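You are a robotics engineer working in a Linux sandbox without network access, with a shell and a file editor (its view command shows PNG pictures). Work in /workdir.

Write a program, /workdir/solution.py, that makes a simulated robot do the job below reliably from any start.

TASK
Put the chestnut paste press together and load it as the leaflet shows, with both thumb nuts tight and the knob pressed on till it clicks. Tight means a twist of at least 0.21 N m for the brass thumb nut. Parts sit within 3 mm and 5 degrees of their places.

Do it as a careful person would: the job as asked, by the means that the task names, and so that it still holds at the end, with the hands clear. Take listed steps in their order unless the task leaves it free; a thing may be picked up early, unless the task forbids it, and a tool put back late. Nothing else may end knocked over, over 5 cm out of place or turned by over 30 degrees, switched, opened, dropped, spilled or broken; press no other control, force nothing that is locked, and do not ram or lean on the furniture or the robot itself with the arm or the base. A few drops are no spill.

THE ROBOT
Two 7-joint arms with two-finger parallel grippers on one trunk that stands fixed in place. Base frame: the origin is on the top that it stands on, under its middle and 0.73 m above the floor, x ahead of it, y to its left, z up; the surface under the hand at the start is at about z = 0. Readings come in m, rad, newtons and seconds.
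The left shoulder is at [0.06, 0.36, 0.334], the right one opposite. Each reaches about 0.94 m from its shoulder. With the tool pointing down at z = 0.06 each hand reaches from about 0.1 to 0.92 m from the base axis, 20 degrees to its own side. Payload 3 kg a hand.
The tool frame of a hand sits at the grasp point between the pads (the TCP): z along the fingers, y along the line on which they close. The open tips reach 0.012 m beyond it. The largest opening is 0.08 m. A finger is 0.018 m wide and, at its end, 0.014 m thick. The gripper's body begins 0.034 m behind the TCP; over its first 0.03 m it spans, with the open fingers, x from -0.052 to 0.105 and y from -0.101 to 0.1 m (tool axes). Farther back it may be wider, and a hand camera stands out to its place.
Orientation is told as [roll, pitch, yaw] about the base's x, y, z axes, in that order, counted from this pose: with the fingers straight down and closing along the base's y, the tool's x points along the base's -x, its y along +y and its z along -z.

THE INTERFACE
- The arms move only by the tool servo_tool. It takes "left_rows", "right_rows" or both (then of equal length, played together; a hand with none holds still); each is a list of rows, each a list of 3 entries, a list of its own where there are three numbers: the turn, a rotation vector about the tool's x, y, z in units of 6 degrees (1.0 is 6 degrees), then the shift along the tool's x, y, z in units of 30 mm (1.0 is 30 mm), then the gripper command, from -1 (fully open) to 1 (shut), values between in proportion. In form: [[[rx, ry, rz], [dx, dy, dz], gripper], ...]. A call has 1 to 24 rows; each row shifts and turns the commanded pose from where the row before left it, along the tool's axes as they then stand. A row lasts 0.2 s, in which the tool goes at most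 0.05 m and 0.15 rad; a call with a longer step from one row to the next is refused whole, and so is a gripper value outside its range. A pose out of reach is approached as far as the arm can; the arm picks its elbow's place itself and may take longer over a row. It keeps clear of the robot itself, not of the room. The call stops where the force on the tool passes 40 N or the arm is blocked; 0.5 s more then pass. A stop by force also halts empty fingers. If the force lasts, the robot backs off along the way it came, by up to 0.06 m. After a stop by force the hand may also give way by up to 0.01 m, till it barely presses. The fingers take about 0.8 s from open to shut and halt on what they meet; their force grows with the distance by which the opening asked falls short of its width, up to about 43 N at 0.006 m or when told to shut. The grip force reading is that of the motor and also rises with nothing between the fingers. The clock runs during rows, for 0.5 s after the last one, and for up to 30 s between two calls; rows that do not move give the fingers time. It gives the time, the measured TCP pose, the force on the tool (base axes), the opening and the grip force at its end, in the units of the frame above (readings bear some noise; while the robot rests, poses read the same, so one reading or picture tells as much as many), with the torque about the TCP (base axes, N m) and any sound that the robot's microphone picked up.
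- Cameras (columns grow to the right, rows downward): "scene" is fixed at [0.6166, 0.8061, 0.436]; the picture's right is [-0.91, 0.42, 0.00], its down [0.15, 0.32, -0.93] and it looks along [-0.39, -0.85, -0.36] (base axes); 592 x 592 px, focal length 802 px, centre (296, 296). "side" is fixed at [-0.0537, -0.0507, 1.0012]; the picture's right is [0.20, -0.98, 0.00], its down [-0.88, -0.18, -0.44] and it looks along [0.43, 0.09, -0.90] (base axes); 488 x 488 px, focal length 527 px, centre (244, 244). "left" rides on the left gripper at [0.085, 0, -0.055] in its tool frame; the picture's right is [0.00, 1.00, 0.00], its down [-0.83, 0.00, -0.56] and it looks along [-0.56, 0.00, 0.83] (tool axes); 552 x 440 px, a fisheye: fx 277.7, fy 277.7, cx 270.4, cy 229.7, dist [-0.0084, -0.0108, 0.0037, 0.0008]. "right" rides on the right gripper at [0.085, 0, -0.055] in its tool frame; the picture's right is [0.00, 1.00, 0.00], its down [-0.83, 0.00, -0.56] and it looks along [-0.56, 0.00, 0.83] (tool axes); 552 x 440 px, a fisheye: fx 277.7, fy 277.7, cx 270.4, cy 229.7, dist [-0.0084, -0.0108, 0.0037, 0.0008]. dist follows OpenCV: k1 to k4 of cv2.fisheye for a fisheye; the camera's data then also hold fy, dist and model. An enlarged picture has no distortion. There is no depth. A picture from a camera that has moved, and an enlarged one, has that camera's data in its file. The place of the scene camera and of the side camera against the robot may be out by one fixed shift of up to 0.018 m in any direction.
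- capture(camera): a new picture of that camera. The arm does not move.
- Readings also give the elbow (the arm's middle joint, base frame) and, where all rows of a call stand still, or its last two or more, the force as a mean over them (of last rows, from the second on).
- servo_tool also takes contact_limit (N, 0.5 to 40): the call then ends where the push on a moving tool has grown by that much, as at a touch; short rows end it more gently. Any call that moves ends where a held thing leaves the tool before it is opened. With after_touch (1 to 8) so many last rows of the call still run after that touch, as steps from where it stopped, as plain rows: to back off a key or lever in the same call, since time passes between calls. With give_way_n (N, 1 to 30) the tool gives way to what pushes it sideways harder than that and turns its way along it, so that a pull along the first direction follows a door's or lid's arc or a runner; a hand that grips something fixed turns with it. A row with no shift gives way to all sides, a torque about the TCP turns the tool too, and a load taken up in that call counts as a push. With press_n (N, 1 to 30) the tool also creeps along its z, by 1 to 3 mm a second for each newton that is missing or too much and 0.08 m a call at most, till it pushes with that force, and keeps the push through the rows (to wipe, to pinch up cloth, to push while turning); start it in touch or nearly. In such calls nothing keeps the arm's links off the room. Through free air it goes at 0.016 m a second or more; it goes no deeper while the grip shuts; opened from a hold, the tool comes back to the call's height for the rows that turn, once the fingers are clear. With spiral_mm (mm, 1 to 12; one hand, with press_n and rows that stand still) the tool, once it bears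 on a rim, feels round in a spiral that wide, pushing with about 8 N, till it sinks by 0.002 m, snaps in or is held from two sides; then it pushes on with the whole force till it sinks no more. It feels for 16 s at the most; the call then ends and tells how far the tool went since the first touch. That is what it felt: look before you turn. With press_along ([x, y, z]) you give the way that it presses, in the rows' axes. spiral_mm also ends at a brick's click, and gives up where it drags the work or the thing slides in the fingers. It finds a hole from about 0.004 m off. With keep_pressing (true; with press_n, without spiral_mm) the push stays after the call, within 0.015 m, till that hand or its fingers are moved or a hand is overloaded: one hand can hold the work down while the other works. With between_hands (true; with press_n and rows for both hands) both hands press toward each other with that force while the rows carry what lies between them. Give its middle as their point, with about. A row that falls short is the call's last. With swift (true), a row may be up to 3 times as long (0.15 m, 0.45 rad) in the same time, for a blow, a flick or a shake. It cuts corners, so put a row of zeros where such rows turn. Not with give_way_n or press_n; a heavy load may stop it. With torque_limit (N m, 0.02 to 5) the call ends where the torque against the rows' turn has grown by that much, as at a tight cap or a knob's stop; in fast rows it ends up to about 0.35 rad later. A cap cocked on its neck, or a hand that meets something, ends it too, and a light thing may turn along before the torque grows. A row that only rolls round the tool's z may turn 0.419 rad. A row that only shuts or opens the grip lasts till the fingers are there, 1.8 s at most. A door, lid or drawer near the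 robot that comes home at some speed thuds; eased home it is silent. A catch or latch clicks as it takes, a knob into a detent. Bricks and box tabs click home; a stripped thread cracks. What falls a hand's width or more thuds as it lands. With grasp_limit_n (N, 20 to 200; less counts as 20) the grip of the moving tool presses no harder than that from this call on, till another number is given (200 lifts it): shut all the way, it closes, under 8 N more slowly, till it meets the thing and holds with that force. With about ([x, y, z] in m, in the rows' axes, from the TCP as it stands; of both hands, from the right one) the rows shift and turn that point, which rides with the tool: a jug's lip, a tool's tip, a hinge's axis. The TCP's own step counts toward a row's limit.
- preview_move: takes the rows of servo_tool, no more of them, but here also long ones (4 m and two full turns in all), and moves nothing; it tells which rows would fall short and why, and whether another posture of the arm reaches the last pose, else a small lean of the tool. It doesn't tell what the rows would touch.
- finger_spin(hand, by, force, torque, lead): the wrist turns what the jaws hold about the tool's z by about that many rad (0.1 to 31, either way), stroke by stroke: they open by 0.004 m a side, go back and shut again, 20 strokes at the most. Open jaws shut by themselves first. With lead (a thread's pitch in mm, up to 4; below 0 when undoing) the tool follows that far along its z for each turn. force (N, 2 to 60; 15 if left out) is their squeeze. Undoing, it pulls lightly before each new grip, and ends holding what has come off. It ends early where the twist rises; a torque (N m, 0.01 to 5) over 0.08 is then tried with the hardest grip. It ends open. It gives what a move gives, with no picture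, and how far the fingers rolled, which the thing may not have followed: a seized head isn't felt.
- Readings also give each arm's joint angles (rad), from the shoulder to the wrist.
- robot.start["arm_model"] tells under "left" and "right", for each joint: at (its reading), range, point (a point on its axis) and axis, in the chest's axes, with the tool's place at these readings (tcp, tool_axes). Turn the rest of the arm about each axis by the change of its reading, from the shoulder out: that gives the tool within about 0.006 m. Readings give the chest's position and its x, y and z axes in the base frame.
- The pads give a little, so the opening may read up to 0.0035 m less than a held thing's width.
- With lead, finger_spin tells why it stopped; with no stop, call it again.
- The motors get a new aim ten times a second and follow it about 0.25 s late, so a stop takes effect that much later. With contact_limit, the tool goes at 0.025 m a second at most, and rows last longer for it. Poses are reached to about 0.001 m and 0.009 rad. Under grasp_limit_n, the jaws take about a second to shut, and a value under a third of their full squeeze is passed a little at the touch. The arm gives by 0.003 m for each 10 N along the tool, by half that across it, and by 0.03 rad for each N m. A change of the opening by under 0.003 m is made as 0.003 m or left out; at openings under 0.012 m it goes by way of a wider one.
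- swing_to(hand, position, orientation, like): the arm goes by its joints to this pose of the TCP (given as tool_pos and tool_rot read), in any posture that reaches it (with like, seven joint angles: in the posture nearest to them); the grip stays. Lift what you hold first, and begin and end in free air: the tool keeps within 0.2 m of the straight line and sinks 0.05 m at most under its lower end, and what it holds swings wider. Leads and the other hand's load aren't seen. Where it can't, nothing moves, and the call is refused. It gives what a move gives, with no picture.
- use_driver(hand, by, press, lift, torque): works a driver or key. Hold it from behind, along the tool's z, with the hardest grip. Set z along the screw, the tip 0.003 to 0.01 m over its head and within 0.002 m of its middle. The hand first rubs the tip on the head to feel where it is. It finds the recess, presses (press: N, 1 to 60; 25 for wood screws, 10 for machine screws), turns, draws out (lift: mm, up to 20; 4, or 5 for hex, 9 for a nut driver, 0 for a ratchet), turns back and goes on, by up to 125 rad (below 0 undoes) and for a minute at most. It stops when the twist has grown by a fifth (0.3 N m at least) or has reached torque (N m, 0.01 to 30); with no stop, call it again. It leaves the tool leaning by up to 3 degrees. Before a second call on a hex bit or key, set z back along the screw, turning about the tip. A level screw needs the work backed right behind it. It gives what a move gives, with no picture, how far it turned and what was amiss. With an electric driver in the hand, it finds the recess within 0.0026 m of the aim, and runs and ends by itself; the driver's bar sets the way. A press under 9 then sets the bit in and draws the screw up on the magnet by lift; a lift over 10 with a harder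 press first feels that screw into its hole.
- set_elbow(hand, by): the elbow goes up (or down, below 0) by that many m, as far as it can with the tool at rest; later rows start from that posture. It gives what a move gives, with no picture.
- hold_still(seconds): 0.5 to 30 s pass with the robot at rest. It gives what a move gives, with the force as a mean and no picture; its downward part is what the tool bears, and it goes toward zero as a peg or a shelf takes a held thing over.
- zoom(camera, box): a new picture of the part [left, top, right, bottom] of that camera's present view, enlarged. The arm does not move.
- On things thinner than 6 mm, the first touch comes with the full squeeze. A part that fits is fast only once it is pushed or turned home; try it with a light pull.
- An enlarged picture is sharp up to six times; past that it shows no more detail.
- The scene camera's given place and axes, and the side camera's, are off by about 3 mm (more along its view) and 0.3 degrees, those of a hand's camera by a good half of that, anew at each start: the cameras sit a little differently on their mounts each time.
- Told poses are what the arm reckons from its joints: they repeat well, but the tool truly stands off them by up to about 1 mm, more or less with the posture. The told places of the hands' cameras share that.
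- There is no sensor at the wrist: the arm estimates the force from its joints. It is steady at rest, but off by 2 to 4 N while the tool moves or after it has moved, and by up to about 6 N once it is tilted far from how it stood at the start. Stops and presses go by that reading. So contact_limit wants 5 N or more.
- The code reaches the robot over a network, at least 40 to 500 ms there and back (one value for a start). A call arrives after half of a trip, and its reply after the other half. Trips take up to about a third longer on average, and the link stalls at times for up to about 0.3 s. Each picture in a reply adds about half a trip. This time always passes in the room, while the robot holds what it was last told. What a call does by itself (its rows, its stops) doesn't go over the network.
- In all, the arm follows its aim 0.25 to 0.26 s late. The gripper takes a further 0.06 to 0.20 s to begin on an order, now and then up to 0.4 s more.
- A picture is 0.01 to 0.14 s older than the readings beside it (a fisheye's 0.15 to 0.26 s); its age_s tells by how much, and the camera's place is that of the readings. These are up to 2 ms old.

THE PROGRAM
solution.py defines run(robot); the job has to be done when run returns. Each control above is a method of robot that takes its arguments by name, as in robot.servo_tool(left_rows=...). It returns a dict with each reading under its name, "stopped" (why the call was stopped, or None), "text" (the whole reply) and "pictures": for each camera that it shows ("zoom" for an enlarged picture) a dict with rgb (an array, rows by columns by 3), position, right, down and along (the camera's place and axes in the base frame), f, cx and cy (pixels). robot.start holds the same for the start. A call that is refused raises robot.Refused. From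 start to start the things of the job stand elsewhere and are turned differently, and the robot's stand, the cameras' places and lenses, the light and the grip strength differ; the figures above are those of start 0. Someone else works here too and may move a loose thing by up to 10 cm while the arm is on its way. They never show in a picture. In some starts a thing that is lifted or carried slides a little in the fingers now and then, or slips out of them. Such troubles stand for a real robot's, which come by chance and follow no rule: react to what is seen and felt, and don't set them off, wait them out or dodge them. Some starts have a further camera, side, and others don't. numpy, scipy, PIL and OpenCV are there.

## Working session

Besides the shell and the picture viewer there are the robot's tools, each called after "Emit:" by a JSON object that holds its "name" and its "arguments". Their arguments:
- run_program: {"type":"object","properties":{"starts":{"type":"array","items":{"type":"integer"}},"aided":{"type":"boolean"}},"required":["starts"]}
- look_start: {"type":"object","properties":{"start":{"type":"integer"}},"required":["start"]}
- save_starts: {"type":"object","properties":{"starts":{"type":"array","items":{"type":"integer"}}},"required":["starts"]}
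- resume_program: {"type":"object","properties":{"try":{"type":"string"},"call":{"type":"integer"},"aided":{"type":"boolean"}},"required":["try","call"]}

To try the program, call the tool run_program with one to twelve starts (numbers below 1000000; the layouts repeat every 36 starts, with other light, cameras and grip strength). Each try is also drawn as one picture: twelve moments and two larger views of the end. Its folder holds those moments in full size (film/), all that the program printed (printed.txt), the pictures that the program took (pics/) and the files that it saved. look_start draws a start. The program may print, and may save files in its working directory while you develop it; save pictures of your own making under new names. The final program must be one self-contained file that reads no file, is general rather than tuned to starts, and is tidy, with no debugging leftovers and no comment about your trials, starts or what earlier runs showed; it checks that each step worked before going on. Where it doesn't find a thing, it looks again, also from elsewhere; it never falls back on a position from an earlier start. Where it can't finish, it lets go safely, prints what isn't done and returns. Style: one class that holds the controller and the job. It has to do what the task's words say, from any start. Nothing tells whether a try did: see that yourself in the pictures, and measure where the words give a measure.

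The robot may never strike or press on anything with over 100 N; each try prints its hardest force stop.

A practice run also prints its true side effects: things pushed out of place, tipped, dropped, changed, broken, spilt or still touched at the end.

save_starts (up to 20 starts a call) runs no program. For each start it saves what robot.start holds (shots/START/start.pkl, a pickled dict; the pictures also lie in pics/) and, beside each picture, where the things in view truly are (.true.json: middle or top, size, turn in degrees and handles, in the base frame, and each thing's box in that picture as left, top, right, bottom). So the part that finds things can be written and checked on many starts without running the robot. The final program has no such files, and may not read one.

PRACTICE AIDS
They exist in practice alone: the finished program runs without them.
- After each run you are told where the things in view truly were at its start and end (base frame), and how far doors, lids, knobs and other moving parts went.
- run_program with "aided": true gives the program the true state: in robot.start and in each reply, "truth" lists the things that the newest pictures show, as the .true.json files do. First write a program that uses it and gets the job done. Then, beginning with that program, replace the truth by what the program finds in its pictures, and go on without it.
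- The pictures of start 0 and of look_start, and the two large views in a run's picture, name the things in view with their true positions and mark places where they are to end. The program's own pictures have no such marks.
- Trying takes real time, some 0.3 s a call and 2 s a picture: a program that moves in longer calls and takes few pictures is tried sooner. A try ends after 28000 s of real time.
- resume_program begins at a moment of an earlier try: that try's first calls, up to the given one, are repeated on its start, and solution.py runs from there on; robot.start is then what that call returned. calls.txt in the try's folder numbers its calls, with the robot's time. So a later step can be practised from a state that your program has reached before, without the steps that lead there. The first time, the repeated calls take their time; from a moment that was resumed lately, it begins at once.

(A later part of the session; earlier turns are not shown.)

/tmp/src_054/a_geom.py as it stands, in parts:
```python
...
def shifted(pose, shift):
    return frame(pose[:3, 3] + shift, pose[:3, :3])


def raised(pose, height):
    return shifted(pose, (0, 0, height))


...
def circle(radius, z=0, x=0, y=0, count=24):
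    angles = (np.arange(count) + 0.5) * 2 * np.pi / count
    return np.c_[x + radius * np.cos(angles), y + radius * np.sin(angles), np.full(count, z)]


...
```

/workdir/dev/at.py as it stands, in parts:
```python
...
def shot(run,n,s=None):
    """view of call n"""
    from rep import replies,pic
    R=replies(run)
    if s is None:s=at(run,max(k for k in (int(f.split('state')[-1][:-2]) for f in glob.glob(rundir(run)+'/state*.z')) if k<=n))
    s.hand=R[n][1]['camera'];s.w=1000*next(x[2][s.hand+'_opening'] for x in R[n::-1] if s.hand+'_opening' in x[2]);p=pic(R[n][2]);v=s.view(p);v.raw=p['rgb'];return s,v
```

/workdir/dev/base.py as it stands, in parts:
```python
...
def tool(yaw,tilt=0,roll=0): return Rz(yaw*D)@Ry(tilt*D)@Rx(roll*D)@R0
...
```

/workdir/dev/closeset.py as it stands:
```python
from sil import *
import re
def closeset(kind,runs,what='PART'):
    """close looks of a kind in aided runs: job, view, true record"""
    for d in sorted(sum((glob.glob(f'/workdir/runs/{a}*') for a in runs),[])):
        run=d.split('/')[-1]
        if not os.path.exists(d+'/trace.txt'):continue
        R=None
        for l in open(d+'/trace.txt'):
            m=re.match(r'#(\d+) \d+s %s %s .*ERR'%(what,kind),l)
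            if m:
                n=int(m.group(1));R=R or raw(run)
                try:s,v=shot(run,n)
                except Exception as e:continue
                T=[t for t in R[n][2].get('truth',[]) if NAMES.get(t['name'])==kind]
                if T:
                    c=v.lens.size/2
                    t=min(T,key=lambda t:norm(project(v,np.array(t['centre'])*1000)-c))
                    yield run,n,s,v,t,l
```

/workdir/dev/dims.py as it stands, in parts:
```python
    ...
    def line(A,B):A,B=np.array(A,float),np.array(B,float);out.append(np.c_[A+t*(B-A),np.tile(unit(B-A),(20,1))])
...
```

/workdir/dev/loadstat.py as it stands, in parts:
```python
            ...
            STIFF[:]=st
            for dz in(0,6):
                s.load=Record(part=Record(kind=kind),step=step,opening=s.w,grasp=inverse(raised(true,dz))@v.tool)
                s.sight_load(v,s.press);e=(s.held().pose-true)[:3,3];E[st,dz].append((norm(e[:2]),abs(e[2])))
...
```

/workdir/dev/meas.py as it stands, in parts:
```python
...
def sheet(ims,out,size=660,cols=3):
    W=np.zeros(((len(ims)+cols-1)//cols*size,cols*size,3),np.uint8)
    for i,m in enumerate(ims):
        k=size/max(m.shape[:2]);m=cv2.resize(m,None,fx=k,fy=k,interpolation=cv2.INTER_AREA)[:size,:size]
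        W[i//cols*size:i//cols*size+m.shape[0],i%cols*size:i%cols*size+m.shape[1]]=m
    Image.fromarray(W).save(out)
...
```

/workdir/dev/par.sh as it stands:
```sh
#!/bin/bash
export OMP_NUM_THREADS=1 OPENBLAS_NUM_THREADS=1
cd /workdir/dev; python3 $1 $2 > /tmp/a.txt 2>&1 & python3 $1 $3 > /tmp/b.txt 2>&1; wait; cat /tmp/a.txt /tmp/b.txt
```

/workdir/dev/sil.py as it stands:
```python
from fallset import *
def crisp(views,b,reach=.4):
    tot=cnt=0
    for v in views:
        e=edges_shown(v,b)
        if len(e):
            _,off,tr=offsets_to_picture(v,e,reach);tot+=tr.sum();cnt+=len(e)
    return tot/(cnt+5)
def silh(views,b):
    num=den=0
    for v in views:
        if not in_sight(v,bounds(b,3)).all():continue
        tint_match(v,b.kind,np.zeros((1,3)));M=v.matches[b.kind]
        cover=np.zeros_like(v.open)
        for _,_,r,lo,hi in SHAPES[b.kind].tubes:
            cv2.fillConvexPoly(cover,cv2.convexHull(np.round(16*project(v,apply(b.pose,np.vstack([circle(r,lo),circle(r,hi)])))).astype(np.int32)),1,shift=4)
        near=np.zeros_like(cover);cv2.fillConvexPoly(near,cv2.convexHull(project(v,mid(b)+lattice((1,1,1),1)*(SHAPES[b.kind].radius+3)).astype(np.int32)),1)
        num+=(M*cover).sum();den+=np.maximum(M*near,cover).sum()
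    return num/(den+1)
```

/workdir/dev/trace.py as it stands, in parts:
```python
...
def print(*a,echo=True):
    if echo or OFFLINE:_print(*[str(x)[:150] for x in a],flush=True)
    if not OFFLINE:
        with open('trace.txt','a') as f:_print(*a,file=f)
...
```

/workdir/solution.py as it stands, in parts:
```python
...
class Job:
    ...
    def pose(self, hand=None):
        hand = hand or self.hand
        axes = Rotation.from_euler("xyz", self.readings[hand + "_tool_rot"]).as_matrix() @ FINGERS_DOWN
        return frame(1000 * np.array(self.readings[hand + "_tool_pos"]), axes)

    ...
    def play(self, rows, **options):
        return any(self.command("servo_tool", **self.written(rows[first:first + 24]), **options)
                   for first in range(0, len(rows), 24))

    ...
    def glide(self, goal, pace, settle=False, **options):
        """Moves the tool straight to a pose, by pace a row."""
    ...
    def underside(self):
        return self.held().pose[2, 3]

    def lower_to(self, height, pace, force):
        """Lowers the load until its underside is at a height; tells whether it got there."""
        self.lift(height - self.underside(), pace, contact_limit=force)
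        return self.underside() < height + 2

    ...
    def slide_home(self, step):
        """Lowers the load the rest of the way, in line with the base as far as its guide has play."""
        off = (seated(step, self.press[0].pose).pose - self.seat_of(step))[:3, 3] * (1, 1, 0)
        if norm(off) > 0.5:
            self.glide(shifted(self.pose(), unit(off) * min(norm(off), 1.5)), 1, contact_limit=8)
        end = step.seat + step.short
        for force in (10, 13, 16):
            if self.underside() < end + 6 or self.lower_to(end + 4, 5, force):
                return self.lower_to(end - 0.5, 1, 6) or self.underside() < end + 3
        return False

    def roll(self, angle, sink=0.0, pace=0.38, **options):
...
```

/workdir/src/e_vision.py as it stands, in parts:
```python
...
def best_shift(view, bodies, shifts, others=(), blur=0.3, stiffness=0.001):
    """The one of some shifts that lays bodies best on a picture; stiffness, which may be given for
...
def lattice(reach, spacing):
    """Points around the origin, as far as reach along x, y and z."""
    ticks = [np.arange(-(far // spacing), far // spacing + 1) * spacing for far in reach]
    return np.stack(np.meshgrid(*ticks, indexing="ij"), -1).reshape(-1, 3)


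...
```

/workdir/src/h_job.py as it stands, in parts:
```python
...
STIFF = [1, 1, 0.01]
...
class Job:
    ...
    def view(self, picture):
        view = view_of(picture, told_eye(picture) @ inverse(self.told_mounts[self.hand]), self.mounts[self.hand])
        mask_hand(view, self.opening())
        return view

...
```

```bash
cd /workdir && sed -i 's/for dz in(0,6):/for dz in eval(os.environ.get("DZ","[(0,0),(0,6)]")):/; s/inverse(raised(true,dz))/inverse(shifted(raised(true,dz[1]),dz[0]*unit(v.tool[:3,0]*(1,1,0))))/' dev/loadstat.py && time SET='[(.001,.001,.001),(.5,.5,.02),(1,1,.02)]' DZ='[(6,0),(-5,1),(0,5)]' dev/par.sh loadstat.py "sleeve shelf bar" "ring piston barrel nut" | cut -c1-170 | sed 's/0.001, 0.001, 0.001/0/; s/z med.*bad/bad/'
```

```text
sleeve ((0), (6, 0)) 83 xy med 0.6 90% 4.9 bad 13 ['057_55#723:7', '057_55#711:7', '057_84#363:7']
sleeve ((0), (-5, 1)) 83 xy med 0.7 90% 8.6 bad 19 ['047_19#569:17', '057_55#699:15', '048_43#649:14']
sleeve ((0), (0, 5)) 83 xy med 0.7 90% 6.4 bad 11 ['057_55#561:12', '048_43#649:12', '057_55#591:11']
sleeve ((0.5, 0.5, 0.02), (6, 0)) 83 xy med 0.6 90% 3.4 bad 7 ['057_55#828:7', '057_84#363:7', '047_19#569:6']
sleeve ((0.5, 0.5, 0.02), (-5, 1)) 83 xy med 0.6 90% 6.0 bad 22 ['048_43#649:8', '057_55#711:8', '057_55#723:8']
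sleeve ((0.5, 0.5, 0.02), (0, 5)) 83 xy med 0.7 90% 1.3 bad 3 ['057_55#743:4', '057_55#723:4', '057_55#711:4']
sleeve ((1, 1, 0.02), (6, 0)) 83 xy med 0.9 90% 4.3 bad 13 ['057_84#363:7', '047_19#569:6', '049_38#354:6']
sleeve ((1, 1, 0.02), (-5, 1)) 83 xy med 1.1 90% 5.3 bad 27 ['057_55#723:7', '057_55#711:7', '048_43#652:7']
sleeve ((1, 1, 0.02), (0, 5)) 83 xy med 0.6 90% 1.1 bad 1 ['057_55#743:4']
shelf ((0), (6, 0)) 73 xy med 0.5 90% 1.0 bad 0 []
shelf ((0), (-5, 1)) 73 xy med 0.5 90% 1.0 bad 0 []
shelf ((0), (0, 5)) 73 xy med 0.5 90% 1.0 bad 0 []
shelf ((0.5, 0.5, 0.02), (6, 0)) 73 xy med 0.5 90% 1.0 bad 0 []
shelf ((0.5, 0.5, 0.02), (-5, 1)) 73 xy med 0.5 90% 1.0 bad 0 []
shelf ((0.5, 0.5, 0.02), (0, 5)) 73 xy med 0.5 90% 1.0 bad 0 []
shelf ((1, 1, 0.02), (6, 0)) 73 xy med 0.5 90% 1.0 bad 0 []
shelf ((1, 1, 0.02), (-5, 1)) 73 xy med 0.5 90% 1.0 bad 0 []
shelf ((1, 1, 0.02), (0, 5)) 73 xy med 0.5 90% 1.0 bad 0 []
bar ((0), (6, 0)) 51 xy med 0.5 90% 0.9 bad 1 ['055_52#491:5']
bar ((0), (-5, 1)) 51 xy med 0.5 90% 0.9 bad 1 ['055_52#491:5']
bar ((0), (0, 5)) 51 xy med 0.5 90% 0.8 bad 0 []
bar ((0.5, 0.5, 0.02), (6, 0)) 51 xy med 0.5 90% 0.9 bad 2 ['055_52#491:5', '055_52#488:5']
bar ((0.5, 0.5, 0.02), (-5, 1)) 51 xy med 0.5 90% 0.9 bad 1 ['055_52#491:5']
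bar ((0.5, 0.5, 0.02), (0, 5)) 51 xy med 0.5 90% 0.8 bad 0 []
bar ((1, 1, 0.02), (6, 0)) 51 xy med 0.5 90% 5.3 bad 10 ['047_17#517:7', '047_19#634:7', '054_55#1079:6']
bar ((1, 1, 0.02), (-5, 1)) 51 xy med 0.5 90% 1.0 bad 2 ['055_52#491:5', '055_52#488:5']
bar ((1, 1, 0.02), (0, 5)) 51 xy med 0.5 90% 0.8 bad 0 []
ring ((0), (6, 0)) 58 xy med 0.6 90% 1.0 bad 0 []
ring ((0), (-5, 1)) 58 xy med 0.6 90% 1.0 bad 0 []
ring ((0), (0, 5)) 58 xy med 0.6 90% 1.0 bad 0 []
ring ((0.5, 0.5, 0.02), (6, 0)) 58 xy med 0.6 90% 1.0 bad 0 []
ring ((0.5, 0.5, 0.02), (-5, 1)) 58 xy med 0.6 90% 1.0 bad 0 []
ring ((0.5, 0.5, 0.02), (0, 5)) 58 xy med 0.6 90% 1.0 bad 0 []
ring ((1, 1, 0.02), (6, 0)) 58 xy med 0.6 90% 0.9 bad 0 []
ring ((1, 1, 0.02), (-5, 1)) 58 xy med 0.6 90% 1.0 bad 0 []
ring ((1, 1, 0.02), (0, 5)) 58 xy med 0.6 90% 1.0 bad 0 []
piston ((0), (6, 0)) 53 xy med 0.8 90% 1.3 bad 0 []
piston ((0), (-5, 1)) 53 xy med 0.8 90% 1.3 bad 0 []
piston ((0), (0, 5)) 53 xy med 0.8 90% 1.3 bad 0 []
piston ((0.5, 0.5, 0.02), (6, 0)) 53 xy med 0.8 90% 1.3 bad 0 []
piston ((0.5, 0.5, 0.02), (-5, 1)) 53 xy med 0.8 90% 1.3 bad 0 []
piston ((0.5, 0.5, 0.02), (0, 5)) 53 xy med 0.8 90% 1.3 bad 0 []
piston ((1, 1, 0.02), (6, 0)) 53 xy med 0.8 90% 1.3 bad 0 []
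piston ((1, 1, 0.02), (-5, 1)) 53 xy med 0.8 90% 1.3 bad 1 ['048_43#521:5']
piston ((1, 1, 0.02), (0, 5)) 53 xy med 0.8 90% 1.3 bad 0 []
barrel ((0), (6, 0)) 54 xy med 0.8 90% 1.5 bad 0 []
barrel ((0), (-5, 1)) 54 xy med 0.8 90% 1.5 bad 0 []
barrel ((0), (0, 5)) 54 xy med 0.8 90% 1.6 bad 0 []
barrel ((0.5, 0.5, 0.02), (6, 0)) 54 xy med 0.8 90% 1.5 bad 0 []
barrel ((0.5, 0.5, 0.02), (-5, 1)) 54 xy med 0.8 90% 1.5 bad 0 []
barrel ((0.5, 0.5, 0.02), (0, 5)) 54 xy med 0.8 90% 1.5 bad 0 []
barrel ((1, 1, 0.02), (6, 0)) 54 xy med 0.8 90% 1.4 bad 0 []
barrel ((1, 1, 0.02), (-5, 1)) 54 xy med 0.9 90% 1.7 bad 2 ['055_38#305:5', '048_43#245:4']
barrel ((1, 1, 0.02), (0, 5)) 54 xy med 0.8 90% 1.5 bad 0 []
nut ((0), (6, 0)) 84 xy med 1.4 90% 2.0 bad 0 []
nut ((0), (-5, 1)) 84 xy med 1.4 90% 2.1 bad 0 []
nut ((0), (0, 5)) 84 xy med 1.4 90% 2.0 bad 0 []
nut ((0.5, 0.5, 0.02), (6, 0)) 84 xy med 1.7 90% 2.4 bad 0 []
nut ((0.5, 0.5, 0.02), (-5, 1)) 84 xy med 0.9 90% 1.5 bad 0 []
nut ((0.5, 0.5, 0.02), (0, 5)) 84 xy med 1.3 90% 1.9 bad 0 []
nut ((1, 1, 0.02), (6, 0)) 84 xy med 2.0 90% 2.8 bad 1 ['048_40#1303:4']
nut ((1, 1, 0.02), (-5, 1)) 84 xy med 0.7 90% 2.8 bad 6 ['048_40#1303:5', '046_14#616:4', '049_38#583:4']
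nut ((1, 1, 0.02), (0, 5)) 84 xy med 1.3 90% 1.9 bad 0 []
real	4m19.674s
user	7m44.945s
sys	0m1.991s
```

```bash
cd /workdir && dev/e <<'EOF'
sub('H','''        """Measures how the load sits in the fingers, if it is to be made out there. Loads slide down
        far more readily than sideways."""''','''        """Measures how the load sits in the fingers, if it is to be made out there. Loads slide down
        more readily than sideways, and the outline of a shiny sleeve says little about its distance."""''')
sub('H','''        slides = lattice((12, 0, 12), 0.6) @ view.tool[:3, :3].T
        shift = best_shift(view, [kept], slides[slides[:, 2] < 6], others, stiffness=STIFF)
''','''        slides, sideways = lattice((12, 0, 12), 0.6) @ view.tool[:3, :3].T, 2 if kept.kind == "sleeve" else 0.4
        shift = best_shift(view, [kept], slides[slides[:, 2] < 6], others, stiffness=(sideways, sideways, 0.02))
''')
sub('H','''STIFF = [1, 1, 0.01]
''','')
EOF
awk '/===== bar$/{p=1} /===== bush/{p=0} p' runs/057_start84/trace.txt | grep -v "swing_straight\|survey\|hover" | cut -c1-200 | awk 'NR<=75'
```

```text
#417 642s rss 363 ===== bar
#417 642s PLAN bar cost 18.1 left tilt 24 pick 2.0 put 0.7 RELAY[330. -90.] cpu 4
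#418 648s   . l grip [380.4 145.8 276.2]  w=46.0 F [ 0.3 -0.4 -0.1]   
#422 652s PART bar moved [-1.  -0.8  0. ] like 0.83 ERR bar [-0.1  0.7  0. ] lean 0.1/0 dyaw 0.3
#423 654s   . l go_down<take [282.8 466.9  86.1]  w=46.0 F [ 0.4 -0.3 -1. ]   
#424 656s   . l go_down<take [283.1 466.3  61.9]  w=46.0 F [ 0.7 -1.  -1.3]   
#425 656s PART bar moved [-0.4 -0.3  0. ] like 0.78 ERR bar [ 0.4  0.5 -0.2] lean 0.1/0 dyaw 0.3
#426 658s   . l take [282.6 466.2  42.1]  w=46.0 F [ 0.   0.3 -0.7]   
#427 660s   . l take [282.2 466.4  30.9]  w=46.0 F [ 0.1 -0.1 -0.6]   
#428 661s   . l take [281.4 466.4  30. ]  w=46.0 F [ 0.1 -0.5  0.6]  STOP  the force on the tool changed by as much as was asked; the  
#429 663s   . l grip<take [281.4 466.6  30.2]  w=33.1 F [ 0.4 -0.5  0.1]   
#430 666s   . l rise [282.3 466.7 283.1] u=268.0 w=33.1 F [-0.6  0.5 -2.6]   
#449 688s   . l go_down<set_down [ 352.4 -126.4   79.2] u=64.0 w=33.1 F [ 0.6  0.1 -0.7]   
#450 690s   . l go_down<set_down [ 350.8 -128.    55. ] u=39.8 w=33.1 F [ 0.  -0.3 -0.8]   
#451 690s LOAD bar change [ 0.2 -0.2  1. ] [-0.1  0.1  0.4] sup 0.84 ERR bar [-0.1  0.2 -1.2] lean 0.3/0 dyaw 0.3 | prior bar [-0.3  0.5 -0.2] lean 0.2/0 dyaw -0.1
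#452 692s   . l set_down [ 351.9 -127.6   22.2] u=6.1 w=33.1 F [ 0.6  0.3 -0.6]   
#453 695s   . l set_down [ 352.1 -128.5   15.9] u=-0.2 w=33.1 F [ 0.4 -0.3 -0.7]   
#454 696s   . l grip<let_go [ 352.  -128.5   15.9]  w=42.1 F [ 0.5 -0.1  0.1]   
#455 697s   . l let_go<set_down [ 352.3 -128.1   29.2]  w=42.1 F [ 0.4 -0.5  0.1]   
#456 701s   . l rise<set_down [ 352.8 -129.   278.8]  w=42.1 F [-0.4 -0.5 -0.4]   
#456 701s rss 363 ===== bar
#456 701s PLAN bar cost 3.4 left tilt 0 pick 0.7 put 2.7  cpu 0
#457 703s   . l grip [ 352.8 -129.   278.8]  w=46.4 F [-0.4 -0.3 -0.4]   
#461 705s PART bar moved [ 0.9 -0.1  0.2] like 0.86 ERR bar [-0.1  0.9 -0. ] lean 0.2/0 dyaw 0.2
#462 708s   . l go_down<take [ 350.6 -128.3   71.3]  w=46.4 F [ 0.7 -1.3  0.4]   
#463 710s   . l go_down<take [ 352.9 -127.2   47.2]  w=46.4 F [-0.6 -0.8  0.1]   
#464 710s PART bar moved [-0.6  0.1  0. ] like 0.74 ERR bar [ 0.3  0.5 -0. ] lean 0.2/0 dyaw 0.2
#465 712s   . l take [ 351.4 -126.3   26.9]  w=46.4 F [ 0.2 -0.3 -0.2]   
#466 714s   . l take [ 351.3 -126.9   14.6]  w=46.4 F [ 0.4 -0.8  1. ]   
#467 716s   . l take [ 351.2 -127.1   12.5]  w=46.4 F [ 0.1 -0.1  1.5]  STOP  the force on the tool changed by as much as was asked; the  
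#468 717s   . l grip<take [ 351.  -127.2   12.5]  w=33.5 F [0.3 0.  1. ]   
#469 720s   . l rise<fit_in [ 351.6 -126.2  280.5] u=268.0 w=33.5 F [ 0.6 -0.5 -0.4]   
#480 730s LOAD bar change [ 0.  -0.1  0.6] [0.  0.1 0.3] sup 0.79 ERR bar [ 0.2 -0.1 -1.1] lean 0.6/0 dyaw 0.2 | prior bar [ 0.2  0.  -0.5] lean 0.5/0 dyaw -0.2
#481 732s   . l go_down<look_over_seat [356.5 203.9 268.9] u=255.9 w=33.5 F [ 0.2  0.6 -0.3]   
#482 733s   . l go_down<look_over_seat [357.  203.6 244.8] u=232.2 w=33.5 F [ 0.  -0.2 -0.7]   
#483 733s LOAD bar change [-0.  -0.1  0. ] [-0.   0.  -0.1] sup 0.81 ERR bar [ 0.1  0.6 -1.1] lean 0.5/1 dyaw 0.1 | prior bar [ 0.2  0.7 -1.1] lean 0.5/1 dyaw 0.1
#483 733s PRESS 8 moved [ 0.3  0.4 -1.7] 0.0 sup 0.57 ERR base [-0.5  0.2 -1.7] lean 0.2/0 dyaw 0.0 REL [ 0.6  0.4 -0.6]
#484 737s   . l pass_gate<insert [361.7 143.4 236.9] u=223.8 w=33.5 F [ 0.1 -0.4  0.4]   
#485 738s   . l pass_gate<insert [361.9 143.4 231.1] u=218.3 w=33.5 F [0.4 0.1 0.4]   
#486 740s   . l pass_gate<insert [362.  143.4 228.3] u=215.5 w=33.5 F [ 0.5 -0.5  0.4]   
#487 740s   . l pass_gate<insert [361.2 144.  226.6] u=213.4 w=33.5 F [ 0.8 -0.9  0.1]   
#488 742s   . l lower_to<pass_gate [361.5 143.8 218.4] u=205.3 w=33.5 F [-0.7 -1.1  0.1]   
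#489 744s   . l pass_gate<insert [361.5 144.1 202.4] u=189.5 w=33.5 F [-0.2 -1.2 -0.4]   
#490 745s   . l pass_gate<insert [361.4 143.9 197.3] u=184.4 w=33.5 F [-0.6 -1.3 -0.5]   
#491 746s   . l pass_gate<insert [361.2 143.6 194.2] u=181.3 w=33.5 F [-0.5  0.  -0.6]   
#492 747s   . l pass_gate<insert [362.2 143.6 191.8] u=178.8 w=33.5 F [ 0.3  0.7 -0.2]   
#493 748s   . l lower_to<pass_gate [361.8 143.4 189.3] u=176.3 w=33.5 F [-0.1 -0.9 -1. ]  STOP  the force on the tool changed by as much as was asked; the  
#494 750s   . l pass_gate<insert [361.7 143.7 196.6] u=183.6 w=33.5 F [ 0.1 -0.2 -0.5]   
#495 753s   . l insert<fit_in [362.6 144.  244.5] u=231.5 w=33.5 F [ 0.1 -0.1 -0.5]   
#496 756s   . l go_down<look_over_seat [356.7 203.8 245.1] u=232.0 w=33.5 F [-0.3 -1.4 -0.4]   
#497 756s LOAD bar change [-0.   0.1  0.1] [-0.   0.  -0.1] sup 0.80 ERR bar [ 0.5 -0.2 -1.6] lean 0.3/0 dyaw 0.1 | prior bar [ 0.5 -0.2 -1.5] lean 0.3/0 dyaw 0.1
#497 756s PRESS 8 moved [ 0.1  0.  -0.3] -0.0 sup 0.57 ERR base [-0.7  0.2 -2. ] lean 0.3/0 dyaw 0.0 REL [ 1.2 -0.3 -0.4]
#498 760s   . l pass_gate<insert [361.6 143.3 237.2] u=224.4 w=33.5 F [-1.2 -0.6 -1. ]   
#499 761s   . l pass_gate<insert [362.4 144.  231.1] u=218.2 w=33.5 F [-1.  -0.5 -0.2]   
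#500 762s   . l pass_gate<insert [362.2 142.8 227.7] u=214.6 w=33.5 F [ 0.  -1.   0.1]   
#501 763s   . l pass_gate<insert [362.5 144.  226.6] u=213.5 w=33.5 F [ 0.1 -1.   0.3]   
#502 765s   . l lower_to<pass_gate [362.5 143.7 218.6] u=205.5 w=33.5 F [-0.2 -1.1  0. ]   
#503 766s   . l pass_gate<insert [361.6 144.  202.6] u=189.5 w=33.5 F [-0.9 -0.4 -0.7]   
#504 767s   . l pass_gate<insert [361.6 143.6 197.1] u=184.2 w=33.5 F [ 0.1 -0.6 -0.6]   
#505 768s   . l pass_gate<insert [362.5 143.8 193.7] u=180.8 w=33.5 F [ 0.3 -0.7  0.1]   
#506 769s   . l pass_gate<insert [361.4 143.9 192.6] u=179.7 w=33.5 F [ 0.4 -1.3 -0.1]   
#507 771s   . l lower_to<pass_gate [361.8 143.7 184.5] u=171.6 w=33.5 F [ 0.5 -1.3  0.4]   
#508 772s   . l lower_to<slide_home [361.8 143.6 174.2] u=161.3 w=33.5 F [-0.2  0.4  1.6]  STOP  the force on the tool changed by as much as was asked; the  
#509 774s   . l lower_to<slide_home [361.8 143.5 174.2] u=161.3 w=33.5 F [0.  0.5 1.9]  STOP  the force on the tool changed by as much as was asked; the  
#510 775s   . l lower_to<slide_home [361.8 143.6 174.2] u=161.3 w=33.5 F [-0.5  0.2  0.8]  STOP  the force on the tool changed by as much as was asked; the  
#511 779s   . l insert<fit_in [362.4 144.3 244.5] u=231.6 w=33.5 F [-0.2  0.2 -0.5]   
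#512 782s   . l go_down<look_over_seat [357.9 202.7 245.5] u=232.6 w=33.5 F [-0.1 -1.1 -0.3]   
#513 782s LOAD bar change [0.  0.1 0.1] [ 0.   0.3 -0.1] sup 0.80 ERR bar [ 0.  -0.  -0.7] lean 0.4/0 dyaw -0.1 | prior bar [-0.  -0.1 -0.6] lean 0.3/0 dyaw -0.0
#513 782s PRESS 8 moved [ 0.2 -0.   0.2] -0.0 sup 0.56 ERR base [-0.8  0.2 -1.8] lean 0.2/0 dyaw -0.0 REL [ 0.8 -0.2 -1.1]
#514 786s   . l pass_gate<insert [361.7 144.3 237. ] u=224.1 w=33.5 F [-0.2 -0.6 -1. ]   
#515 787s   . l pass_gate<insert [361.6 143.9 230.2] u=217.3 w=33.5 F [-0.7 -0.5  0.1]   
#516 788s   . l pass_gate<insert [362.1 143.7 228.5] u=215.6 w=33.5 F [-0.3 -0.4 -0.3]   
#517 790s   . l pass_gate<insert [362.4 143.8 226. ] u=213.1 w=33.5 F [-0.2 -1.   0. ]   
#518 792s   . l lower_to<pass_gate [362.6 143.8 218.3] u=205.4 w=33.5 F [0.  0.2 0.3]   
#519 793s   . l pass_gate<insert [361.9 143.7 202.6] u=189.9 w=33.5 F [ 0.  -0.5 -0.5]   
```

```bash
cd /workdir && awk '/===== bar$/{p=1} /===== bush/{p=0} p' runs/057_start84/trace.txt | grep -v "swing_straight\|survey\|hover\|l pass_gate<\|r pass_gate<" | cut -c1-170 | awk -F'[# ]' '$2>519 || $2+0==0' | head -60; sed -n 108,135p src/c_parts.py; ls runs/057_start84 runs/057_start84/film | head -50 | tr '\n' ' '
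```

```text
#523 798s   . l lower_to<pass_gate [361.9 143.7 184.4] u=171.4 w=33.5 F [ 0.6 -0.3 -1. ]   
#524 800s   . l lower_to<slide_home [361.8 144.4 174.3] u=161.6 w=33.5 F [ 0.5 -0.7 -0.4]  STOP  the force on the tool changed by as much as was asked; the  
#525 801s   . l lower_to<slide_home [361.8 144.3 174.3] u=161.6 w=33.5 F [ 0.  -0.8  0.3]  STOP  the force on the tool changed by as much as was asked; the  
#526 802s   . l lower_to<slide_home [361.9 144.2 174.2] u=161.5 w=33.5 F [-0.4 -0.3  1.1]  STOP  the force on the tool changed by as much as was asked; the  
#527 806s   . l insert<fit_in [361.6 144.4 244.5] u=231.8 w=33.5 F [ 0.  -0.7 -0.5]   
bar: the bar does not go in
#528 808s   . l rise<free_hand [361.3 144.5 281.5] u=268.8 w=33.5 F [ 0.4 -0.4 -0.3]   
#539 820s   . l go_down<set_down [ 351.8 -127.1   76.6] u=63.7 w=33.5 F [-0.3 -1.  -0.3]   
#540 822s   . l go_down<set_down [ 351.3 -127.1   51.9] u=38.9 w=33.5 F [-0.3 -1.  -0.2]   
#541 822s LOAD bar change [-0.   0.1  0.3] [ 0.   0.4 -0.1] sup 0.81 ERR bar [ 0.5  0.5 -0.8] lean 0.8/1 dyaw 0.2 | prior bar [ 0.5  0.4 -0.5] lean 0.5/1 dyaw 0.3
#542 825s   . l set_down<free_hand [ 351.1 -126.8   19.1] u=6.2 w=33.5 F [-0.5 -0.7  0.3]   
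#543 827s   . l set_down<free_hand [ 351.  -126.7   12.5] u=-0.3 w=33.5 F [ 0.8 -0.9  0.4]   
#544 828s   . l grip<let_go [ 350.9 -126.8   12.5]  w=42.5 F [ 0.3 -1.   0.7]   
#545 830s   . l let_go<set_down [ 351.2 -126.8   29.3]  w=42.5 F [ 0.2 -0.1  1.1]   
#546 833s   . l rise<set_down [ 349.7 -128.4  276.3]  w=42.5 F [-0.8  0.   1.3]   
#574 867s SURVEY cpu 19 base [319.9 141.6] 4 bar(330,-90):0.79 bush(203,-41):0.92 nut(331,13):0.76 nut(314,-241):0.74 knob(151,-237):0.71
#574 867s rss 460 ===== bar
#574 867s PLAN bar cost 3.0 right tilt 0 pick 1.6 put 1.5  cpu 0
#576 889s   . r grip [ 278.2 -139.1  366.7]  w=46.0 F [ 0.1 -0.8 -1. ]   
#580 893s PART bar moved [-0.1  0.   0. ] like 0.82 ERR bar [0.  0.1 0. ] lean 0.1/0 dyaw 0.1
#581 895s   . r go_down<take [ 351.2 -125.6   71.5]  w=46.0 F [-0.1  0.6  0.3]   
#582 897s   . r go_down<take [ 350.9 -126.6   46.9]  w=46.0 F [-1.  -0.2  0.6]   
#583 897s PART bar moved [ 0.2 -0.4  0. ] like 0.82 ERR bar [-0.5  0.1 -0. ] lean 0.2/0 dyaw 0.1
#584 899s   . r take [ 352.  -126.3   27.7]  w=46.0 F [-1.3  0.1  0.5]   
#585 901s   . r take [ 351.8 -127.1   13.3]  w=46.0 F [-0.9  1.   0.1]   
#586 902s   . r take [ 351.9 -127.1   12.7]  w=46.0 F [-1.   1.2  0.5]  STOP  the force on the tool changed by as much as was asked; the  
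#587 904s   . r grip<take [ 351.6 -126.7   13.2]  w=33.5 F [-1.   0.4  0. ]   
#588 907s   . r rise<fit_in [ 350.8 -127.6  280.8] u=267.6 w=33.5 F [-0.2  0.2 -1.7]   
#599 921s LOAD bar change [0.6 0.3 0.4] [-0.   0.2 -0.3] sup 0.77 ERR bar [-0.6 -0.2 -1. ] lean 0.2/0 dyaw -0.3 | prior bar [-1.2 -0.5 -0.5] lean 0.3/0 dyaw 0.0
#600 923s   . r go_down<look_over_seat [281.7  78.1 269.8] u=256.0 w=33.5 F [-0.7  0.3 -0.7]   
#601 924s   . r go_down<look_over_seat [281.9  79.6 246.3] u=232.9 w=33.5 F [ 0.   0.3 -0.8]   
#602 924s LOAD bar change [ 0.1 -0.  -0. ] [-0.  0. -0.] sup 0.74 ERR bar [-0.4 -0.4 -0.1] lean 0.4/0 dyaw -0.3 | prior bar [-0.5 -0.4 -0.1] lean 0.5/0 dyaw -0.2
#602 924s PRESS 8 moved [-0.7 -0.6 -0.7] -0.1 sup 0.64 ERR base [ 0.1 -0.1 -0.7] lean 0.1/0 dyaw 0.2 REL [-0.6 -0.3 -0.7]
#607 934s   . r lower_to<pass_gate [275.9 138.  217.7] u=204.3 w=33.5 F [-0.8  0.5 -0.7]   
#612 940s   . r lower_to<pass_gate [276.6 138.4 184.9] u=171.4 w=33.5 F [ 0.1 -0.8 -0.7]   
#613 942s   . r lower_to<slide_home [276.2 138.5 171.6] u=158.6 w=33.5 F [-0.7  0.1  4. ]   
#614 942s   . r lower_to<slide_home [276.  138.5 168.4] u=155.4 w=33.5 F [-1.3 -0.5  4.3]   
#615 944s   . r lower_to<slide_home [276.1 138.5 166.9] u=153.4 w=33.5 F [ 0.2 -0.5  0.7]  STOP  the force on the tool changed by as much as was asked; the  
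#616 945s   . r grip<let_go [276.1 138.5 166.9]  w=42.5 F [0.1 0.2 0.9]   
#617 947s   . r let_go<fit_in [276.4 137.9 183.8]  w=42.5 F [0.7 0.7 0. ]   
#618 949s   . r fit_in [276.5 138.5 228.8]  w=42.5 F [ 0.6 -0.2 -0.9]   
#619 949s SEAT bar sup 0.80 off [ 0.3  0.4 -1. ] ERR bar [ 0.3 -0.5 -1. ] lean 0.1/0 dyaw 0.1
#620 951s   . r rise<inspect [276.7 137.9 276.3]  w=42.5 F [-0.1 -0.1 -1.1]   
    Jaws that hold it may read less than its width by some slack.
    """
    return Record(kind=kind, seat=seat, gates=gates, width=width, tip=tip, at=at, spots=spots,
                  short=short, slack=min(7, 0.75 * width))


ON_POSTS = [("base", POST_TOP)]
LEAFLET = [
    leaflet_step("cup", 18, [("base", 23.5)], 54, 7.5),
    leaflet_step("shelf", 62, ON_POSTS, 11.7, 1.5, spots=((0, -22.15), (0, 22.15))),
    leaflet_step("die", 62, [("shelf", 70)], 39, 17),
    leaflet_step("ring", 78, [("die", 92)], 7, 1.5, spots=((0, -23.2), (0, 23.2)), short=13.5),
    leaflet_step("barrel", 85, [("die", 92)], 49.2, 33),
    leaflet_step("paste", 92, [("barrel", 135)], 36.8, 25, short=20),
    leaflet_step("piston", 127, [("barrel", 135)], 12, 57, short=1),
    leaflet_step("sleeve", 70, ON_POSTS, 18, 71, at=-POST),
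    leaflet_step("sleeve", 70, ON_POSTS, 18, 71, at=POST),
    leaflet_step("bar", 152, [("base", 212), *ON_POSTS], 34, 2, spots=((-42, 0), (42, 0))),
    leaflet_step("bush", 152, [("piston", 212), ("piston", 202), ("bar", 162)], 30, 10.5, short=7),
    leaflet_step("nut", 162, ON_POSTS, 28, 3, at=-POST, short=6),
    leaflet_step("nut", 162, ON_POSTS, 28, 3, at=POST, short=6),
    leaflet_step("knob", 203, [("piston", 212)], 38, 5, short=2),
]

# Where a part may be gripped that lies on its side or stands on its head: a height on its axis, and its width there.
SIDE_GRIPS = {"cup": [(16, 54)], "die": [(14, 54)], "barrel": [(34, 49.2)], "paste": [(22, 36.8)],
              "piston": [(62, 12), (45, 12), (28, 12)], "sleeve": [(68, 18), (45, 18)], "bush": [(13, 30)],
              "nut": [(10, 28)], "knob": [(15, 38)]}
runs/057_start84: calls.txt film film.png pics printed.txt replies.pkl solution.py state1019.z state132.z state165.z state199.z state242.z state289.z state331.z state35.z state375.z state417.z state456.z state574.z state620.z state659.z state78.z state83.z state831.z state977.z state981.z state985.z trace.txt  runs/057_start84/film: 00_0s.png 01_79s.png 02_115s.png 03_190s.png 04_270s.png 05_421s.png 06_580s.png 07_842s.png 08_985s.png 09_1213s.png 10_1417s.png 11_1656s.png 
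```

```bash
cd /workdir && grep -n "HAND_BOXES\|HAND_SKIN\|def finger_boxes\|def fits_hand" -A7 src/[b-g]*.py | cut -c1-170 | head -70; dev/py <<'EOF'
from closeset import *
R=raw('057_start84')
for n in (508,524,613,615):
    r=R[n][2];h='left' if n<600 else 'right';print(n,r[h+'_tool_rot'],r[h+'_wrist_torque'],r[h+'_joint angles'],r[h+'_elbow'],r['stopped'])
EOF
```

```text
src/b_kin.py:18:HAND_BOXES = [(-22, 22, -101, 101, -50, -33), (-31, 31, -101, 101, -105, -50),
src/b_kin.py-19-              (-52, -27, -16, 16, -86, -44), (25, 85, -13, 13, -102, -60),
src/b_kin.py-20-              (-44, 44, -22, 22, -190, -103), (-35, 35, -44, 44, -190, -145), (-35, 35, -92, 92, -145, -103)]
src/b_kin.py-21-CAMERA_CUBE = frame((85, 0, -55), spin(1, -34 * DEG))
src/b_kin.py-22-
src/b_kin.py-23-
src/b_kin.py-24-def shoulder(hand):
src/b_kin.py-25-    return np.array([60.0, -360.0 * SIDES[hand], 334.0])
--
src/b_kin.py:112:def finger_boxes(opening):
src/b_kin.py-113-    gap = opening / 2
src/b_kin.py-114-    one = [(-9, 9, gap, gap + 14, -6, FINGER_TIP), (-11, 11, gap + 2, gap + 20, -16, -6),
src/b_kin.py-115-           (-11, 11, gap + 2, gap + 26, -34, -16)]
src/b_kin.py-116-    return one + [(x0, x1, -y1, -y0, z0, z1) for x0, x1, y0, y1, z0, z1 in one]
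src/b_kin.py-117-
src/b_kin.py-118-
src/b_kin.py:119:HAND_SKIN = np.vstack([box_skin(box) for box in HAND_BOXES] + [apply(CAMERA_CUBE, box_skin((-15, 15) * 3))])
src/b_kin.py-120-
src/b_kin.py-121-
src/b_kin.py-122-@lru_cache(64)
src/b_kin.py-123-def hand_skin(opening):
src/b_kin.py:124:    return np.vstack([HAND_SKIN] + [box_skin(box, 4) for box in finger_boxes(opening)])
src/b_kin.py-125-
src/b_kin.py-126-
--
src/g_plan.py:30:    sag = max(2.5 - apply(tool, hand_skin(width)[len(HAND_SKIN):])[:, 2].min(), 0)
src/g_plan.py-31-    return Record(step=leaflet_step(step.kind, step.seat, step.gates, width, SHAPES[step.kind].height),
src/g_plan.py-32-                  grasp=inverse(lying) @ raised(tool, sag), picks={})
src/g_plan.py-33-
src/g_plan.py-34-
src/g_plan.py-35-def drop_of(hold, rest):
src/g_plan.py-36-    """How far above a pose on the table a part has to be let go, as the hand can't follow it down."""
src/g_plan.py-37-    return max(2.4 - apply(rest @ hold.grasp, hand_skin(hold.step.width + 8))[:, 2].min(), 0)
--
src/g_plan.py:97:def fits_hand(kind, grasp):
src/g_plan.py-98-    """Whether a part that is held in a grasp leaves the body of the hand free."""
src/g_plan.py:99:    form, points = SHAPES[kind], apply(grasp, HAND_SKIN)
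src/g_plan.py-100-    within = (abs(points[:, :2]) < form.slab[:2]).all(1) if form.slab else norm(points[:, :2]) < form.radius
src/g_plan.py-101-    return not (within & (abs(points[:, 2] - form.height / 2) < form.height / 2 + 3)).any()
src/g_plan.py-102-
src/g_plan.py-103-
src/g_plan.py-104-def grasp_on(part, grasp):
src/g_plan.py-105-    """The tool's pose for a grasp of a part, leaving aside a slight lean of the part."""
src/g_plan.py-106-    if lean_of(part.pose) > 4 * DEG:
508 [-0.002, 0.009, 0.059] [-0.16, -0.12, -0.29] [0.564, -0.232, 0.061, 2.803, 0.038, 0.578, 0.649] [0.064, 0.3519, 0.6608] stopped in row 4 (left hand): the force on the tool changed by as much as was asked; the commanded pose now lies on the row's line, as far along as the tool got
524 [0.0, 0.015, 0.068] [0.05, -0.08, -0.16] [0.539, -0.23, 0.086, 2.8, 0.052, 0.585, 0.646] [0.0631, 0.3499, 0.6599] stopped in row 4 (left hand): the force on the tool changed by as much as was asked; the commanded pose now lies on the row's line, as far along as the tool got
613 [0.004, 0.016, -3.063] [-0.16, -0.33, 0.01] [1.031, 0.22, 0.133, 2.243, -0.07, 0.679, -2.005] [0.1269, -0.2271, 0.6253] None
615 [0.002, 0.004, -3.065] [-0.08, 0.09, -0.03] [1.025, 0.23, 0.138, 2.241, -0.058, 0.674, -2.016] [0.1291, -0.2243, 0.623] stopped in row 4 (right hand): the force on the tool changed by as much as was asked; the commanded pose now lies on the row's line, as far along as the tool got
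```

```bash
cd /workdir && sed -n 1,17p src/b_kin.py; grep "hover ok" runs/057_start84/trace.txt | awk -F'[# ]' '$2>470 && $2<600'; dev/py <<'EOF'
from closeset import *
R=raw('057_start84')
for n in (483,497,513,602,619):
    print(n,[(t['name'][-6:],(np.array(t['centre'])*1000).tolist(),t['tilt']) for t in R[n][2]['truth'] if NAMES.get(t['name']) in('base','sleeve','piston','bar')])
for n in (507,508,509,510,523,524,525,526):
    r=R[n][2];h='left';print(n,r['t'],r[h+'_tool_pos'],r[h+'_joint angles'],R[n][1].get('contact_limit'),len(R[n][1]['left_rows']),(r['stopped'] or '')[:18])
ims=[]
for n in (483,513,602):
    s,v=shot('057_start84',n);ims.append(v.raw)
sheet(ims,520,3)
EOF
```

```text
# ----------------------------------------------------------------------------------------------
# The robot's arms and hands
# ----------------------------------------------------------------------------------------------

SIDES = {"left": -1, "right": 1}
OTHER = {"left": "right", "right": "left"}
JOINT_LOW = np.array([-2.862, -1.728, -2.862, 0.105, -2.862, -0.576, -3.648])
JOINT_HIGH = np.array([2.862, 1.728, 2.862, 3.037, 2.862, 3.124, 2.077])
UPPER_ARM, FOREARM, HAND_LINK = np.array([[82.5, 0, 316], [-82.5, 0, 384], [-88, 0, 207]])
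FOREARM_BULGE = np.array([(0, 80, 0), (0, 80, -60), (0, 70, -120)])
PARKED = np.array([-1.5, 0.2, 0, 0.6, 0, 2.34, 0])
READY = np.array([0, -0.5, 0, 2.5, 0, 1.14])
POLE = np.array([(-15, 0, 100), (-135, 0, 700)])
POLE_GAP = 160
FINGER_TIP = 12

# The hand without fingers and camera, as boxes in the tool frame: (x from, to, y from, to, z from, to).
#479 730s   . hover ok l [361.  144.1 166. ] 2.7 [ 0.6 -0.5  0.   2.7  0.   0.9  0.7] [ 0.6 -0.2  0.   2.8  0.   0.5  0.7]
#538 818s   . hover ok l [ 351.1 -126.8   13.9] 0.7 [ 1.1  0.1 -0.1  2.1  0.   1.  -0. ] [ 1.   0.6  0.   2.1 -0.   0.4  0. ]
#579 893s   . hover ok r [ 351.3 -126.2   14. ] 1.6 [ 0.5 -0.5  0.1  2.7  0.1  0.9  1.7] [ 0.8  0.4 -0.   2.7  0.3  0.   1.5]
#598 921s   . hover ok r [278.  138.5 166. ] 1.5 [ 1.1  0.   0.1  2.2 -0.   0.9 -2.1] [ 1.1  0.2  0.   2.2 -0.   0.7 -2.1]
483 [('s base', [319.0, 141.0, 89.0], 0), ('piston', [320.0, 141.0, 169.0], 0), ('sleeve', [380.0, 146.0, 111.0], 0), ('sleeve', [258.0, 136.0, 111.0], 0), ('op bar', [315.0, 200.0, 238.0], 1)]
497 [('s base', [319.0, 141.0, 89.0], 0), ('piston', [320.0, 141.0, 169.0], 0), ('sleeve', [380.0, 146.0, 111.0], 0), ('sleeve', [258.0, 136.0, 111.0], 0), ('op bar', [315.0, 201.0, 238.0], 0)]
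513 [('s base', [319.0, 141.0, 89.0], 0), ('piston', [320.0, 141.0, 169.0], 0), ('sleeve', [380.0, 146.0, 111.0], 0), ('sleeve', [258.0, 136.0, 111.0], 0), ('op bar', [316.0, 200.0, 238.0], 0)]
602 [('s base', [319.0, 141.0, 89.0], 0), ('piston', [320.0, 141.0, 169.0], 0), ('sleeve', [380.0, 146.0, 111.0], 0), ('sleeve', [258.0, 136.0, 111.0], 0), ('op bar', [325.0, 83.0, 238.0], 0)]
619 [('s base', [319.0, 141.0, 89.0], 0), ('piston', [320.0, 141.0, 169.0], 0), ('sleeve', [380.0, 146.0, 111.0], 0), ('sleeve', [258.0, 136.0, 111.0], 0), ('op bar', [319.0, 141.0, 157.0], 0)]
507 771.0 [0.3618, 0.1437, 0.1845] [0.567, -0.262, 0.058, 2.796, 0.04, 0.613, 0.649] 8 6 
508 772.5 [0.3618, 0.1436, 0.1742] [0.564, -0.232, 0.061, 2.803, 0.038, 0.578, 0.649] 10 4 stopped in row 4 (
509 773.9 [0.3618, 0.1435, 0.1742] [0.564, -0.232, 0.061, 2.801, 0.038, 0.578, 0.649] 13 2 stopped in row 2 (
510 775.4 [0.3618, 0.1436, 0.1742] [0.564, -0.232, 0.063, 2.801, 0.04, 0.578, 0.649] 16 2 stopped in row 2 (
523 798.0 [0.3619, 0.1437, 0.1844] [0.541, -0.262, 0.087, 2.796, 0.049, 0.613, 0.651] 8 6 
524 799.6 [0.3618, 0.1444, 0.1743] [0.539, -0.23, 0.086, 2.8, 0.052, 0.585, 0.646] 10 4 stopped in row 4 (
525 800.9 [0.3618, 0.1443, 0.1743] [0.539, -0.23, 0.086, 2.8, 0.054, 0.585, 0.644] 13 2 stopped in row 2 (
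526 802.3 [0.3619, 0.1442, 0.1742] [0.538, -0.23, 0.087, 2.8, 0.054, 0.585, 0.644] 16 2 stopped in row 2 (
```

View /workdir/pics/a.png

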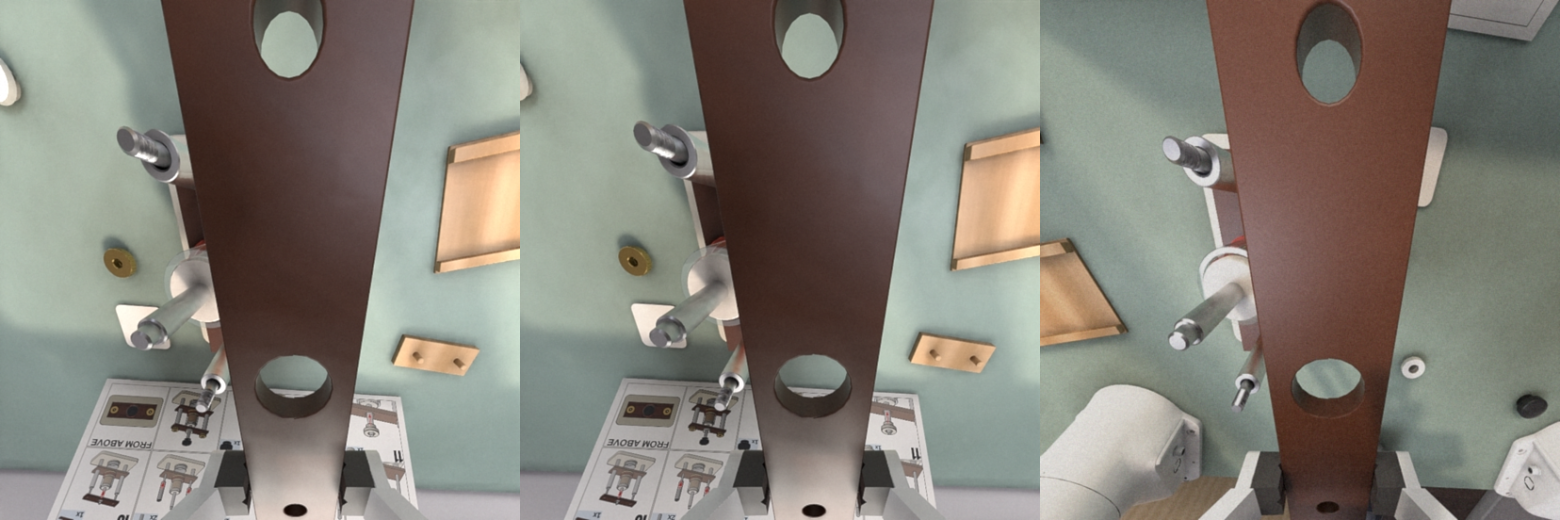

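```bash
cd /workdir && python3 - <<'EOF'
import re,glob,collections
seat={'shelf':62,'sleeve':70,'bar':152}
H=collections.defaultdict(list);N=collections.Counter()
for f in sorted(glob.glob('/workdir/runs/0[4-9]*/trace.txt')):
    k=None;new=False
    for l in open(f):
        m=re.search(r'===== (\w+)',l)
        if m:k=m[1];new=True
        if k in seat and 'lower_to<slide_home' in l:
            N[k]+=new;new=False
            u=float(re.search(r'u=(\S+)',l)[1]) if 'u=' in l else 0
            if 'STOP' in l and u>seat[k]+5:H[k].append(f"{f.split('/')[3][:3]}_{f.split('/')[3][9:]}:{u:.0f}")
for k in H:print(k,N[k],' '.join(H[k]))
EOF
sed -n 60,100p src/c_parts.py | grep -n "base\|POST" 
```

```text
bar 38 042_11:161 045_8:162 045_8:161 045_9:161 045_9:161 045_9:161 045_9:161 045_9:161 045_9:161 048_40:161 055_42:162 057_84:161 057_84:161 057_84:161 057_84:162 057_84:162 057_84:162
shelf 52 047_16:161 050_44:161 050_44:160 050_44:158 052_49:161 052_49:160 052_49:159 052_49:161 052_49:158 056_75:160 056_75:160 056_75:158 057_55:160
sleeve 83 052_48:121 054_49:134 054_49:133 057_55:170 057_55:170 057_55:170 057_55:173 057_55:173 057_55:173 057_55:145 057_55:145 057_55:145 057_55:145 057_55:145 057_55:144 057_55:143 057_55:143 057_55:143 057_55:152 057_55:152 057_55:152 057_55:152 057_55:152 057_55:152 057_55:152 057_55:152 057_55:152 057_55:152 057_55:151 057_55:151 057_55:152 057_55:151 057_55:151 057_55:152 057_55:152 057_55:152 057_55:151 057_55:151 057_55:151 057_55:151 057_55:151 057_55:150 057_55:150
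7:POST_OUTLINE = ((0, 18), (7.9, 18), (7.9, 62), (3.95, 62), (3.95, 176.8), (2.8, 178), (0, 178))
9:    "base": shape((-POST, POST_OUTLINE), (POST, POST_OUTLINE),
12:    "shelf": shape(slab=(77.9, 27.95, 0, 8), holes=((-POST, 4.9), (0, 18.6), (POST, 4.9))),
22:    "bar": shape(slab=(77.9, 16.9, 0, 10), holes=((-POST, 4.8), (0, 10.6), (POST, 4.8))),
```

```bash
cd /workdir && grep -n "def circle" -A4 src/a_geom.py && dev/e <<'EOF'
sub('H','''        """Lowers the load the rest of the way, in line with the base as far as its guide has play."""''','''        """Lowers the load the rest of the way, in line with the base as far as its guide has play.
        Where it catches, as on the shoulder below a post's thread, it is nudged around."""''')
sub('H','''        end = step.seat + step.short
        for force in (10, 13, 16):
            if self.underside() < end + 6 or self.lower_to(end + 4, 5, force):
                return self.lower_to(end - 0.5, 1, 6) or self.underside() < end + 3
        return False
''','''        end, line = step.seat + step.short, self.pose()
        for force, nudge in zip(range(10, 17), [*circle(1.2, count=6), (0, 0, 0)]):
            if self.underside() < end + 6 or self.lower_to(end + 4, 5, force):
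                return self.lower_to(end - 0.5, 1, 6) or self.underside() < end + 3
            self.glide(raised(shifted(line, nudge), self.pose()[2, 3] - line[2, 3]), 1, contact_limit=8)
        return False
''')
EOF
grep -n "^ONLY\|^DROPS\|^RESUME" solution.py | cut -c1-50
```

```text
85:def circle(radius, z=0, x=0, y=0, count=24):
86-    angles = (np.arange(count) + 0.5) * 2 * np.pi / count
87-    return np.c_[x + radius * np.cos(angles), y + radius * np.sin(angles), np.full(count, z)]
88-
89-
2334:RESUME=None
2335:ONLY=99
2336:DROPS=()
```

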